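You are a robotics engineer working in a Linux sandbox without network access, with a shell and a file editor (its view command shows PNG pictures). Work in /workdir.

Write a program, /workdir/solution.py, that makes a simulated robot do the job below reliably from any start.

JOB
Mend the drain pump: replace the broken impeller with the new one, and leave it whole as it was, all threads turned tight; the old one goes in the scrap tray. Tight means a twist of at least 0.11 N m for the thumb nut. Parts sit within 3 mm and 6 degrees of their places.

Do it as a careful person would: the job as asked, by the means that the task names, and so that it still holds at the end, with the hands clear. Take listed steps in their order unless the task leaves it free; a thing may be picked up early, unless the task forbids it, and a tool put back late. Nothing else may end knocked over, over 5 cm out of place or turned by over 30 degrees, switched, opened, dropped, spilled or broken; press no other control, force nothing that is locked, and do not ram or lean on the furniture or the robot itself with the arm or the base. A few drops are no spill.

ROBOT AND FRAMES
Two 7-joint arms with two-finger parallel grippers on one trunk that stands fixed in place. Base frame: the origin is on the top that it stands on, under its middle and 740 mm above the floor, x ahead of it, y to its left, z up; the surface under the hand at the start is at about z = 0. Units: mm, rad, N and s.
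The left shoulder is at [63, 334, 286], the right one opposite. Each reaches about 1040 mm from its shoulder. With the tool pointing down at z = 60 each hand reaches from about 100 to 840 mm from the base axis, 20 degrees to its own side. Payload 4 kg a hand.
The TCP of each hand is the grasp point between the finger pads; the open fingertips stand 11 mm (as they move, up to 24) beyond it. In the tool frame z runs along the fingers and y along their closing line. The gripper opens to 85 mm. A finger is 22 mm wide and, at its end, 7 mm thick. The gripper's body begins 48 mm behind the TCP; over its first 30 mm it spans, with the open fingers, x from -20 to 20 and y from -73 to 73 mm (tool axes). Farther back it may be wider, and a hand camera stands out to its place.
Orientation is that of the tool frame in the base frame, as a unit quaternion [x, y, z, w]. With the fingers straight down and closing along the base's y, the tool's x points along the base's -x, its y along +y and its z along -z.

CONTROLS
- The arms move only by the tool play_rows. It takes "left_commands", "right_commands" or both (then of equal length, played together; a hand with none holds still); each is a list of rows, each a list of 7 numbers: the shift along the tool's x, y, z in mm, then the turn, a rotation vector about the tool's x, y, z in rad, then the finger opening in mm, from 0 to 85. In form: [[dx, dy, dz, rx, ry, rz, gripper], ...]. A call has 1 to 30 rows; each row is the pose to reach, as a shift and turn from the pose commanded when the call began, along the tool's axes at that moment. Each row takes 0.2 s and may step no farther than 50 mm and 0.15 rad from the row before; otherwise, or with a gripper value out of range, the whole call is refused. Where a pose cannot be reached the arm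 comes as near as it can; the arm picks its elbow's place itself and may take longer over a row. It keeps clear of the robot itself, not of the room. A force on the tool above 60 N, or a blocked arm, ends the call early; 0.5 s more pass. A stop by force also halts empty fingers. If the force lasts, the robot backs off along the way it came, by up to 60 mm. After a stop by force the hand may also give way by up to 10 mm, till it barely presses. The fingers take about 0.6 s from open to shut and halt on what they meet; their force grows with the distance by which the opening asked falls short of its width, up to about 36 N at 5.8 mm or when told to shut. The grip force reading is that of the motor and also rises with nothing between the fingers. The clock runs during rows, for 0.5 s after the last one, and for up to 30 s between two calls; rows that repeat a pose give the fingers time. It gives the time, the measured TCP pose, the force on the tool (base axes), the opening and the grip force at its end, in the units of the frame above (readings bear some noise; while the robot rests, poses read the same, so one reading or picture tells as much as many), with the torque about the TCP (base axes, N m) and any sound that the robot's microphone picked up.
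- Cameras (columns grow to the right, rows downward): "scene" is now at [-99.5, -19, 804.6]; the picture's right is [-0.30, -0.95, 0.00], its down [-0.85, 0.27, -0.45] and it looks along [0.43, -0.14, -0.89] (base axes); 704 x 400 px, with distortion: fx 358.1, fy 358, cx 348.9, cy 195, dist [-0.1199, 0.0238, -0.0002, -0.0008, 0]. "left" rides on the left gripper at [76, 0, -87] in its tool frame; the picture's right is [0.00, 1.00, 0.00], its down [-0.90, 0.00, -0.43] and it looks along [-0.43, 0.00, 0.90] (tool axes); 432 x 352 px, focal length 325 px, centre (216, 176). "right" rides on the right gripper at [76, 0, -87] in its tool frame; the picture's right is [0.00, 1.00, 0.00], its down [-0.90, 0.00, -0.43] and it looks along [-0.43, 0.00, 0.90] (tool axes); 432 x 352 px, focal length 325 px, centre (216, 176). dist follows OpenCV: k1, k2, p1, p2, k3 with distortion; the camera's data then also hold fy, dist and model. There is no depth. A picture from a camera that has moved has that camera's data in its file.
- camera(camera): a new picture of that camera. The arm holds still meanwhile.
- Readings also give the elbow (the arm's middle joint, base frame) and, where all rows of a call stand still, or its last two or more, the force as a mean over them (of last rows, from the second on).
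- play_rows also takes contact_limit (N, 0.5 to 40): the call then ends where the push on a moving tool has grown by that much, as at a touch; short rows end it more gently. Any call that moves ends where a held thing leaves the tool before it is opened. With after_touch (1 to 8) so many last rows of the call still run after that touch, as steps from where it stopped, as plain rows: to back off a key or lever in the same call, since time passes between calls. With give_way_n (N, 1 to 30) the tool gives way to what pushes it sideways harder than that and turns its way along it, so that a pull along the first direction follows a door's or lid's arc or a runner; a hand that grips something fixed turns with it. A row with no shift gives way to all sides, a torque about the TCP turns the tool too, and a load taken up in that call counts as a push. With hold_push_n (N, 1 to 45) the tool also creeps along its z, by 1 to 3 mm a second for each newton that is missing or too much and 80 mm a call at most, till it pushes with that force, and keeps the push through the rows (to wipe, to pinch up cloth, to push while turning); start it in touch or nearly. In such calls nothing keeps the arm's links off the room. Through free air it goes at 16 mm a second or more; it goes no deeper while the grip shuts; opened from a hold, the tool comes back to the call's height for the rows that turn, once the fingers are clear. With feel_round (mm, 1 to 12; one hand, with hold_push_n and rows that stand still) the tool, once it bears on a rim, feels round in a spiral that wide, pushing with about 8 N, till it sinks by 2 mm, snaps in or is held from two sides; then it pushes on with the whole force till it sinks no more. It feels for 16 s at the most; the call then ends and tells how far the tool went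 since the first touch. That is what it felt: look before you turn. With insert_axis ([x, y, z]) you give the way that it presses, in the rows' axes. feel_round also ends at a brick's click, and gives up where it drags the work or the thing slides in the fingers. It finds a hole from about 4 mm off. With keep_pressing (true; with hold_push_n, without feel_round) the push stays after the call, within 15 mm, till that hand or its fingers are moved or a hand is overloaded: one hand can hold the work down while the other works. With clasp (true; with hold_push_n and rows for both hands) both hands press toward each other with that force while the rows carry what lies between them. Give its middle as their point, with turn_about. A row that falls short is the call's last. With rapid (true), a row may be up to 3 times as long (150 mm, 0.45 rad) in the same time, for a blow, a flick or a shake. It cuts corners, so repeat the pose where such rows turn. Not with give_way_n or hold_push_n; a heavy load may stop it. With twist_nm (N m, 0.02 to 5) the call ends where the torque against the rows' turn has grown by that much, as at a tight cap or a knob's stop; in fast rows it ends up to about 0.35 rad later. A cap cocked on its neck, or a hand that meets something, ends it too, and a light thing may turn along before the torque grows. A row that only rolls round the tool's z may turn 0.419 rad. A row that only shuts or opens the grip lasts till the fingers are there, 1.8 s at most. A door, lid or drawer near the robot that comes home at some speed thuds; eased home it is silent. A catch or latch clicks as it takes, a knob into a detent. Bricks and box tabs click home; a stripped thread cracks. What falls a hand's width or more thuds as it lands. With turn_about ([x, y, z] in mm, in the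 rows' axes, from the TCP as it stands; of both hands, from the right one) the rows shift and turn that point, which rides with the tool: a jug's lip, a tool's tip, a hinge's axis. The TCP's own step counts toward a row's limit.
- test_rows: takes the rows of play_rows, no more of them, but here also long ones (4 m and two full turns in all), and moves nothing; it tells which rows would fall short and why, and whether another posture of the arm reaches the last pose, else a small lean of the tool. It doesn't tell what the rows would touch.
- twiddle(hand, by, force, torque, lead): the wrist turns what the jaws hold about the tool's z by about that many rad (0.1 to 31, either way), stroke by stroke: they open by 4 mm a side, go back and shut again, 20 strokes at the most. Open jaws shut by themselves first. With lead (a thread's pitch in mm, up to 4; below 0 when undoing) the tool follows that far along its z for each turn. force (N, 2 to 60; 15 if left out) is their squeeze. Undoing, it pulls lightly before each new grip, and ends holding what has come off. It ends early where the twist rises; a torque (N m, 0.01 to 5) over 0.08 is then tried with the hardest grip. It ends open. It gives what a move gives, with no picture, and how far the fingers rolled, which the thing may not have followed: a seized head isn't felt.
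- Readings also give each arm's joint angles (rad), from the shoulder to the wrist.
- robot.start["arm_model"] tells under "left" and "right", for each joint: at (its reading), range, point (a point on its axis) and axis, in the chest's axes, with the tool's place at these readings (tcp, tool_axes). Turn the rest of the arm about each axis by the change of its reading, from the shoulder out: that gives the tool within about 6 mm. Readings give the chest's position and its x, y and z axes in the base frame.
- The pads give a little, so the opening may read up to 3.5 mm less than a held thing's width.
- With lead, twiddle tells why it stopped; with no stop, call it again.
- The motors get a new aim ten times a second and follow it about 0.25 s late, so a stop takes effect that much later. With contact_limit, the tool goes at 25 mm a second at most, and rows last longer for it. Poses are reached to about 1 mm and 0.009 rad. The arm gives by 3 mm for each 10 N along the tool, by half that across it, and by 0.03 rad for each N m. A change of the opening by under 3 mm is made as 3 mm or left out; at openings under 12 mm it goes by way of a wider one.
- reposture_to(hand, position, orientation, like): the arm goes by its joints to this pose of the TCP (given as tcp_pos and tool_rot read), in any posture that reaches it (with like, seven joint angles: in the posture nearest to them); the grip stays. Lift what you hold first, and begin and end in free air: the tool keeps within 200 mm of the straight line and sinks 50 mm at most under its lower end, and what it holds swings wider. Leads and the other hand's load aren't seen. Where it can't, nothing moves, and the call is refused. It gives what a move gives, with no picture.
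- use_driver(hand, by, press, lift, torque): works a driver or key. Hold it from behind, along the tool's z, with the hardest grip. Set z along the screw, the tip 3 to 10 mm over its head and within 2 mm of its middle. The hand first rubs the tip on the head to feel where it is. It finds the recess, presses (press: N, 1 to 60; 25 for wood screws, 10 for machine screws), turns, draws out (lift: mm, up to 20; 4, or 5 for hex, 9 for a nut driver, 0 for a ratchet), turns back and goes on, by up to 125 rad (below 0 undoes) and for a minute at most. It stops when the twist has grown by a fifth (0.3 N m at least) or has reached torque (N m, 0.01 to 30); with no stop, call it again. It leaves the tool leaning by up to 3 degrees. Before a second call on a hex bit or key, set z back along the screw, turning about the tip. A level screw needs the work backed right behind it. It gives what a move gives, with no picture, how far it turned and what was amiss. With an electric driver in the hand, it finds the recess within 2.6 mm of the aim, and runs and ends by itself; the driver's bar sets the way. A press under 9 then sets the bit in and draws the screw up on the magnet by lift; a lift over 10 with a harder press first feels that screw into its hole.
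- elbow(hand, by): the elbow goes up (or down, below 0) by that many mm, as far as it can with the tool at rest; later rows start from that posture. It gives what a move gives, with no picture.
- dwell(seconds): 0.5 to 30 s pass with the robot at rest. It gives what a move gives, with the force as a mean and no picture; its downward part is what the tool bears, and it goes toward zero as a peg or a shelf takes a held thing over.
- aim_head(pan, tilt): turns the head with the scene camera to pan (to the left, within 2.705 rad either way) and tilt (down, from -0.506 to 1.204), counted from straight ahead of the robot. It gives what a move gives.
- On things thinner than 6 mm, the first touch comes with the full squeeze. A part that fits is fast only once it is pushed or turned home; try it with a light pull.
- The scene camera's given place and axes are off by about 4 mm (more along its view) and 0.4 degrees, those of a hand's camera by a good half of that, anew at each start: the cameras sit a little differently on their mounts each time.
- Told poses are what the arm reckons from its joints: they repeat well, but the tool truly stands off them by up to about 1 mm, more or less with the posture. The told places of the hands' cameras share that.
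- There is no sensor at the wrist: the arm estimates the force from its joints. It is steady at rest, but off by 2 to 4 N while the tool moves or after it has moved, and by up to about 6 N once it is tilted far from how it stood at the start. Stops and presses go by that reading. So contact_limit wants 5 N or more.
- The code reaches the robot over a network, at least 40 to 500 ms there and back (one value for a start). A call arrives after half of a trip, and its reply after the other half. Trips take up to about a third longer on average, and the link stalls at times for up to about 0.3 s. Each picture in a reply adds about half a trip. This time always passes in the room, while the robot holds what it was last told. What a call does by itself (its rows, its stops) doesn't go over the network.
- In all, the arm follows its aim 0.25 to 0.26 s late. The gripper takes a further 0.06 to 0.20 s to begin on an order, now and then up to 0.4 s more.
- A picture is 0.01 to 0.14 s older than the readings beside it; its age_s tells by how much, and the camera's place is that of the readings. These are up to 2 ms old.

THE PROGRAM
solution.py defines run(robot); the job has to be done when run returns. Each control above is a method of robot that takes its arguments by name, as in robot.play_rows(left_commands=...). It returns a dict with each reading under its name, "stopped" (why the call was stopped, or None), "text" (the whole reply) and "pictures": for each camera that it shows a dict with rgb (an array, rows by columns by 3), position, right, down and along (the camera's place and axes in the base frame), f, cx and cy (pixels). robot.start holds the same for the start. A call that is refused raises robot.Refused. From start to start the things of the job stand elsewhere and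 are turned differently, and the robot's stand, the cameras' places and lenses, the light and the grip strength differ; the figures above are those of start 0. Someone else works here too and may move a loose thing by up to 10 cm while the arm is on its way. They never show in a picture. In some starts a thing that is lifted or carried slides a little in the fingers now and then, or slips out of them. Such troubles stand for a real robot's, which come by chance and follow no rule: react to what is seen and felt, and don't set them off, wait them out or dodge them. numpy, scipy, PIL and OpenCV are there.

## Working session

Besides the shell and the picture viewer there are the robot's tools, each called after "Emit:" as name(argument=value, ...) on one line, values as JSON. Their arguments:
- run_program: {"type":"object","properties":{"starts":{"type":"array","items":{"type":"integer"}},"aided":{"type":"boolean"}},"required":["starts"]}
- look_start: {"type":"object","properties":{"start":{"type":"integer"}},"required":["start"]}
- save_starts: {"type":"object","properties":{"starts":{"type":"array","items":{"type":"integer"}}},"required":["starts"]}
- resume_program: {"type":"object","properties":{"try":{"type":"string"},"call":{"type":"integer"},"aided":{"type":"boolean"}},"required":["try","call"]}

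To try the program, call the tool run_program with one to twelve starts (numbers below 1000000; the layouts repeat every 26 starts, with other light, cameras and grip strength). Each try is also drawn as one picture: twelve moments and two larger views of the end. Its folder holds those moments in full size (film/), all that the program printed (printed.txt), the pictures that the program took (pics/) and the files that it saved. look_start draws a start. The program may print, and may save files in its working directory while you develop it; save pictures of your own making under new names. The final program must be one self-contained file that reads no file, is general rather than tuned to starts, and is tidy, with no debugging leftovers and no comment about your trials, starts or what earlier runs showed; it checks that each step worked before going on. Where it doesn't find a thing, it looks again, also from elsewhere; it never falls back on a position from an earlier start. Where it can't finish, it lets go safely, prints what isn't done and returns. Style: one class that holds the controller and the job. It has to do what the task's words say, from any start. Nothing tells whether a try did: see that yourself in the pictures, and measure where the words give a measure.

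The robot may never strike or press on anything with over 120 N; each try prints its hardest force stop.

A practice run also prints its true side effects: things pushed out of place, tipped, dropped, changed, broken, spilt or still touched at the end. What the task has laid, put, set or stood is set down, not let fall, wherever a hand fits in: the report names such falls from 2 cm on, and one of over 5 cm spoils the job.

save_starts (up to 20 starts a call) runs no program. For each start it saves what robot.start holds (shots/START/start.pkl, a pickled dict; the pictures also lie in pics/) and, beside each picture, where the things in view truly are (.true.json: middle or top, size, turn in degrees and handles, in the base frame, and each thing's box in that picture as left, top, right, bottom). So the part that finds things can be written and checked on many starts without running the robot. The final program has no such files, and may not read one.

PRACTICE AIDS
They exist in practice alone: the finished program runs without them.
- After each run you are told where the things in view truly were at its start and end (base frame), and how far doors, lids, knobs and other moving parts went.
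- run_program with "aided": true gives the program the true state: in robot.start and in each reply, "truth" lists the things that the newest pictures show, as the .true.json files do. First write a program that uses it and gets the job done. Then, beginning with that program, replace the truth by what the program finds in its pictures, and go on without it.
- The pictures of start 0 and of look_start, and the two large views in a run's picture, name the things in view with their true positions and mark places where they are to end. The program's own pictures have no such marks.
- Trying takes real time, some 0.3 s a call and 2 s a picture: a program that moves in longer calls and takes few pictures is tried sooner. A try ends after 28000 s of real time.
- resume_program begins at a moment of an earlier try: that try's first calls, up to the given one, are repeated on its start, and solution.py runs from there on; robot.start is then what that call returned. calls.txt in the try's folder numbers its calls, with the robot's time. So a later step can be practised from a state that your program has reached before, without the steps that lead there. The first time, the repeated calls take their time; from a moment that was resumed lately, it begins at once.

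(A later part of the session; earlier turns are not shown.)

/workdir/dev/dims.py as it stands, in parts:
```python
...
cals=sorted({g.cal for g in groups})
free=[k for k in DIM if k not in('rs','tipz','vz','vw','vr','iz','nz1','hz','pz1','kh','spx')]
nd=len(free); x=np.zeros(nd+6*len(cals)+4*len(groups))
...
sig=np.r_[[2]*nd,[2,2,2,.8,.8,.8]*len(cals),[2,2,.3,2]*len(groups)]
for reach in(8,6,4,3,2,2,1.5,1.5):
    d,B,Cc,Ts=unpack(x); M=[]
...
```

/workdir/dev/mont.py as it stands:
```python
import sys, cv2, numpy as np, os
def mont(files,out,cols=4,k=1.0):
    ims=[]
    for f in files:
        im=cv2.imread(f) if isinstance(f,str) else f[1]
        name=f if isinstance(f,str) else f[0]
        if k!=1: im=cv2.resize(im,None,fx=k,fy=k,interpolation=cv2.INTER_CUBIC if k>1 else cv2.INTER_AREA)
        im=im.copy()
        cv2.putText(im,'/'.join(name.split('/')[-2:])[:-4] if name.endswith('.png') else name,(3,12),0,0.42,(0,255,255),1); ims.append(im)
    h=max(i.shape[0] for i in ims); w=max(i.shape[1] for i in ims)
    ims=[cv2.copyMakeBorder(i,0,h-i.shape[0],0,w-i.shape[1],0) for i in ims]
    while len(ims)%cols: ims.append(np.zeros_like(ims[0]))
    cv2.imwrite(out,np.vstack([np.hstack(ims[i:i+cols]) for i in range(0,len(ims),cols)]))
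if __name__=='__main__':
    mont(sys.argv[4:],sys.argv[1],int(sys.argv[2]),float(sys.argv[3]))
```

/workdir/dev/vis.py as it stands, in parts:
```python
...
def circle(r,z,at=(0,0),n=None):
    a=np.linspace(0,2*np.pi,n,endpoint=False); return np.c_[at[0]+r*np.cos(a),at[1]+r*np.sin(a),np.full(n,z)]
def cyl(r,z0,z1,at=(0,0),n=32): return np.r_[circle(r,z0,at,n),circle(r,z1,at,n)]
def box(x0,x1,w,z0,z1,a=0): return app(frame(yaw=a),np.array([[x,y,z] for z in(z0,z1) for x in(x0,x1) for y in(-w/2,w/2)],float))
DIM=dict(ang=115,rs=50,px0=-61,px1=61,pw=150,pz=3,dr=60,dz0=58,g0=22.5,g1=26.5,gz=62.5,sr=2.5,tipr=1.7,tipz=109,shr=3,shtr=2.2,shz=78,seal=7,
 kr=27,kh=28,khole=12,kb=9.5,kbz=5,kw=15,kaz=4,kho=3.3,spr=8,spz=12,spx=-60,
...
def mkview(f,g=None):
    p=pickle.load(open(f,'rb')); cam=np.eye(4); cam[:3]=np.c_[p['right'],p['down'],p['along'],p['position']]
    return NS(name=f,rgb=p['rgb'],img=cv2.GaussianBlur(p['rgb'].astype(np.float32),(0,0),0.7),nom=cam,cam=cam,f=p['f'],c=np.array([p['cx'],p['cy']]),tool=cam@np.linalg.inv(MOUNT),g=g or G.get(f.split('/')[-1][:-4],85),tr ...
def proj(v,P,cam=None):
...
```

View /workdir/dev/m0.png

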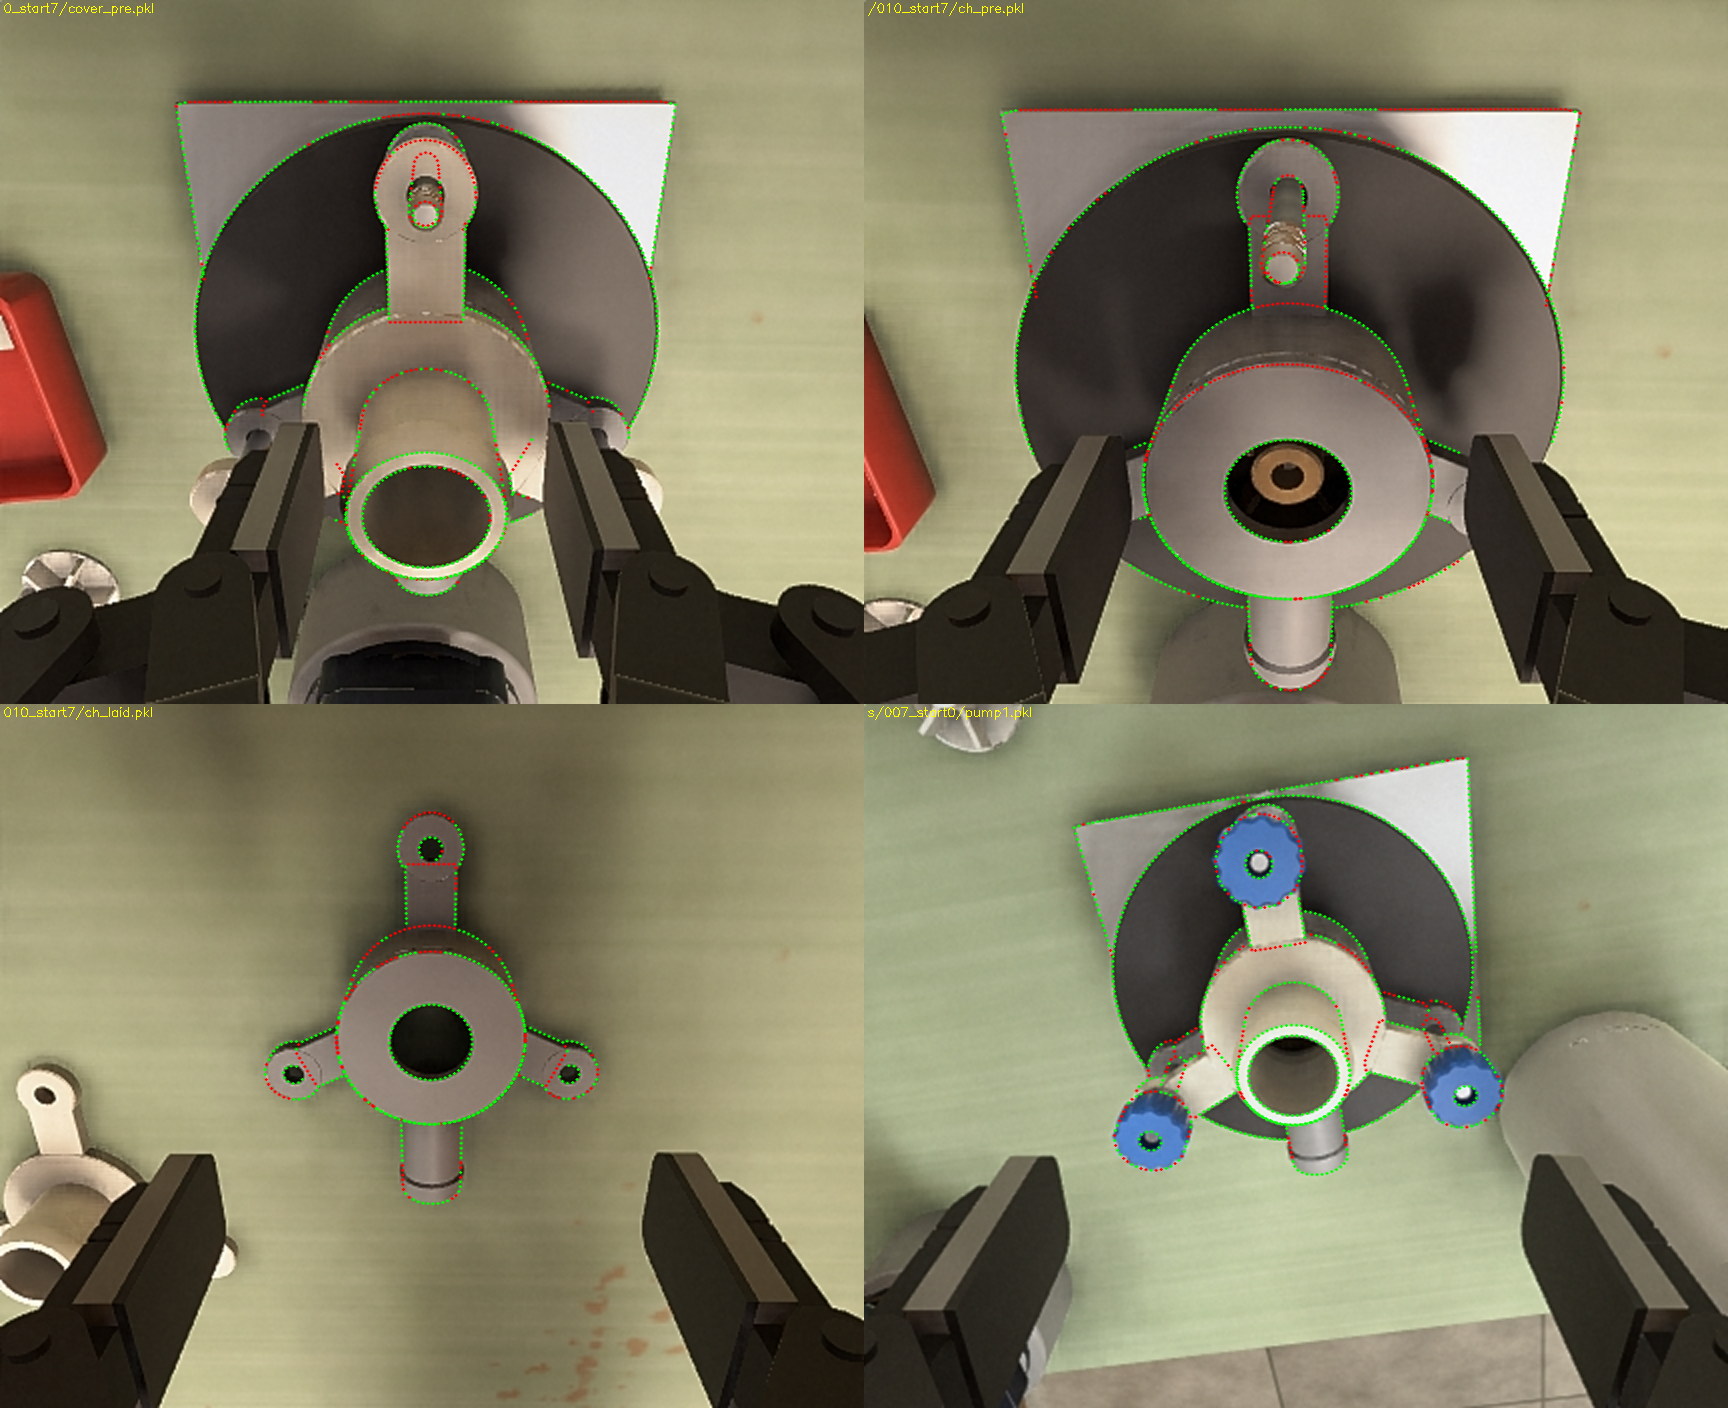

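View /workdir/dev/m1.png

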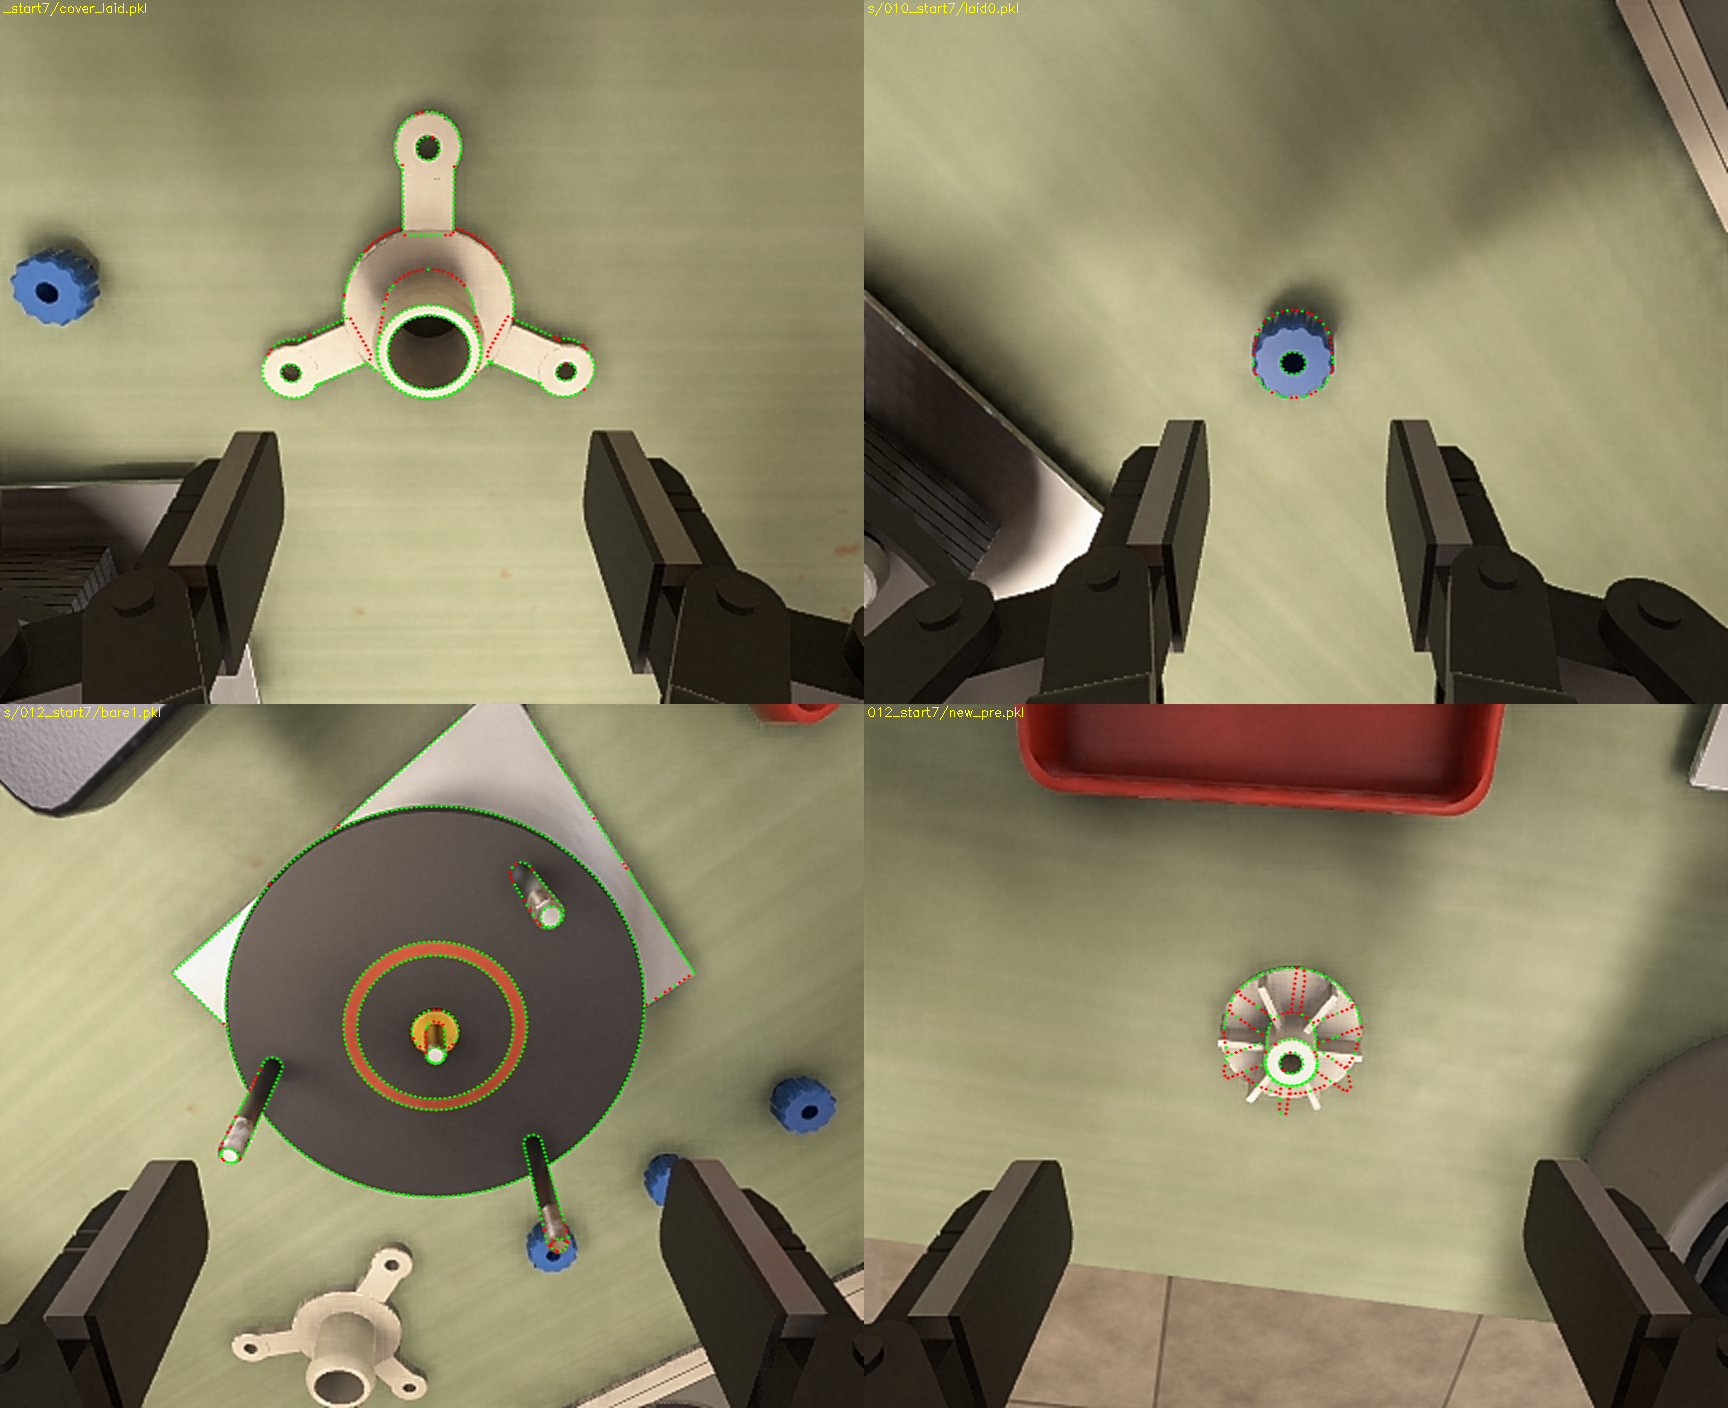

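```bash
cd /workdir/dev; python - <<'E'
s=open('vis.py').read()
a=s.index('DIM=dict'); b=s.index('MOUNT=')
s=s[:a]+'''DIM=dict(px=59,pw=148,pz0=8,pz=10.5,dr=60.6,dz0=56,g0=22.7,g1=26.7,gz=62.8,sr=2.8,thr=2.9,tipr=2,tipz=109,shr=2.9,shtr=2.3,shz=79,seal=6.7,
 kr=26.9,kh=28,khole=11.8,kb=9.3,kbz=6,kw=14.5,kho=3.3,spr=9.5,spz=14,spx=-60,
 cr=27,cb=9.3,cbz=6,cw=14.8,cho=3.25,pr=13.9,pi=11.26,pz1=36,ptr=14.1,bead=15,bz=31,
 nr=10.25,nz0=5,nz1=16,nb=3.2,ir=19.8,iz=2,hr=7,hz=21,ib=3.15,vz=13,vw=2,vr=20.3)
def bodies(d):
    d=NS(**d); A=np.radians([0,115,-115]); S=np.c_[np.cos(A),np.sin(A)]*50
    B={}
    B['pump']=([box(-d.px,d.px,d.pw,d.pz0,d.pz),cyl(d.dr,d.dz0,62,n=96)]+[cyl(d.sr,62,89,s,16) for s in S]+[np.r_[cyl(d.thr,96,d.tipz-2,s,16),circle(d.tipr,d.tipz,s,16)] for s in S],
       [circle(d.g0,d.gz,n=48),circle(d.g1,d.gz,n=48)]+[circle(d.tipr,d.tipz,s,16) for s in S])
    B['shaft']=([np.r_[cyl(d.shr,62,d.shz-1,n=16),circle(d.shtr,d.shz,n=16)]],[circle(d.shtr,d.shz,n=16),circle(d.seal,63,n=24)])
    sp=cyl(d.spr,d.spx,-25,(0,d.spz),24)[:,[2,0,1]]
    B['chamber']=([cyl(d.kr,0,d.kh,n=64),sp]+[cyl(d.kb,0,d.kbz,s) for s in S]+[box(22,48,d.kw,0,d.kbz,a) for a in A],
       [circle(d.kr,d.kh,n=64),circle(d.khole,d.kh,n=32)]+[circle(d.kho,d.kbz,s,16) for s in S])
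    B['cover']=([cyl(d.cr,0,d.cbz,n=64),np.r_[cyl(d.pr,d.cbz,d.pz1,n=48),circle(d.bead,d.bz,n=48)]]+[cyl(d.cb,0,d.cbz,s) for s in S]+[box(22,48,d.cw,0,d.cbz,a) for a in A],
       [circle(d.ptr,d.pz1,n=48),circle(d.pi,d.pz1,n=48)]+[circle(d.cho,d.cbz,s,16) for s in S])
    B['nut']=([cyl(d.nr,d.nz0,d.nz1)],[circle(d.nb,d.nz1,n=16)])
    V=[box(7,d.vr,d.vw,d.iz,d.vz,(k+.5)*np.pi/3) for k in range(6)]
    B['imp']=([cyl(d.ir,0,d.iz,n=48),cyl(d.hr,d.iz,d.hz,n=24)]+V,[circle(d.hr,d.hz,n=24),circle(d.ib,d.hz,n=16)]+[v[4:] for v in V])
    return B
'''+s[b:]
s=s.replace("c=np.array([p['cx'],p['cy']])","c=np.array([p['cx'],p['cy']])-.5")
open('vis.py','w').write(s)
s=open('dims.py').read()
s=s.replace("'vz','vw','vr',","").replace("(8,6,4,3,2,2,1.5,1.5)","(8,6,4,3,2,2,1.5,1.5,1.5,1.5)")
open('dims.py','w').write(s)
E
time python dims.py
```

```text
8 38455 0.49330697936939316
6 38516 0.3865944475549617
4 38528 0.33734019433501317
3 38524 0.29098789352738663
2 38568 0.28143627547893857
2 38575 0.28056906143268634
1.5 38570 0.26182395382272716
1.5 38556 0.2583725083316225
1.5 38558 0.25795924601924014
1.5 38569 0.25895224084635515
{'px': 59.49, 'pw': 148.58, 'pz0': 9.95, 'pz': 10.35, 'dr': 60.62, 'dz0': 54.43, 'g0': 22.69, 'g1': 26.69, 'gz': 62.86, 'sr': 2.76, 'thr': 2.99, 'tipr': 2.05, 'tipz': 109.0, 'shr': 2.68, 'shtr': 2.37, 'shz': 79.36, 'seal': 6.72, 'kr': 26.81, 'kh': 28.0, 'khole': 11.78, 'kb': 9.27, 'kbz': 6.5, 'kw': 14.46, 'kho': 3.32, 'spr': 9.87, 'spz': 13.99, 'spx': -60.0, 'cr': 26.95, 'cb': 9.32, 'cbz': 6.08, 'cw': 14.86, 'cho': 3.25, 'pr': 14.3, 'pi': 11.26, 'pz1': 36.0, 'ptr': 14.11, 'bead': 15.78, 'bz': 32.27, 'nr': 10.27, 'nz0': 5.0, 'nz1': 16.0, 'nb': 3.23, 'ir': 19.75, 'iz': 2.0, 'hr': 6.93, 'hz': 21.0, 'ib': 3.11, 'vz': 13.0, 'vw': 1.93, 'vr': 20.13}
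start0 [ 0.19 -0.01  1.21] [-0.25  0.04  0.02]
start1 [-0.64  1.08 -6.65] [-0.06  0.12  0.07]
start10 [ 3.63 -1.92  2.42] [-0.22 -0.01 -0.07]
start11 [-0.9  -1.51 -0.32] [-0.03  0.14  0.09]
start12 [ 1.97 -3.31  2.53] [-0.3   0.19  0.05]
start13 [-1.29  0.84  0.56] [-0.23  0.09  0.07]
start17 [ 0.91 -3.75 -0.02] [-0.28 -0.16 -0.1 ]
start2 [0.1  0.57 1.94] [-0.06  0.06  0.03]
start20 [-1.77 -2.13  0.77] [-0.08 -0.12 -0.02]
start3 [-0.31  0.63 -2.14] [-0.33  0.02  0.  ]
start33 [-1.25  0.43 -2.64] [-0.15  0.08  0.1 ]
start7 [-0.63 -0.5   1.31] [-0.    0.19 -0.05]
start8 [-2.41 -0.61 -1.8 ] [-0.08 -0.15 -0.02]
[[-0.18 -0.33 -0.35  0.03  0.38 -0.35 -0.46 -0.12 -0.65 -0.31 -0.46 -0.85  0.4  -0.15 -0.34 -0.57 -0.3   0.17 -0.26 -0.21 -0.4  -0.71 -0.44  0.34 -0.5   1.23 -0.45  0.27 -0.42 -0.12]
 [ 0.96  0.68  0.76  0.66  0.63  0.36  0.54  0.1  -0.15 -0.1  -0.19 -0.86  0.03  0.14 -0.42 -0.57  0.92  1.59  0.35  0.2   0.33  0.18  0.84  0.85  0.27 -0.42 -0.18  0.53  0.88  0.57]
 [-0.08 -0.1  -0.05  0.11 -0.09 -0.   -0.01 -0.    0.17 -0.21 -0.08  0.11 -0.07 -0.    0.    0.01  0.05  0.06  0.02 -0.14  0.03 -0.05  0.12 -0.03  0.07  0.01  0.08  0.    0.03  0.03]
 [ 0.31  0.36  0.25  0.03 -0.29 -0.01  0.01  0.01 -0.36 -0.42 -0.4  -0.36  0.27 -0.    0.01 -0.01  0.34 -0.16  0.02  0.01 -0.16 -0.1  -0.   -0.12 -0.11 -0.08 -0.29  0.04 -0.05  0.  ]]
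real	0m46.530s
user	0m50.827s
sys	0m1.852s
```

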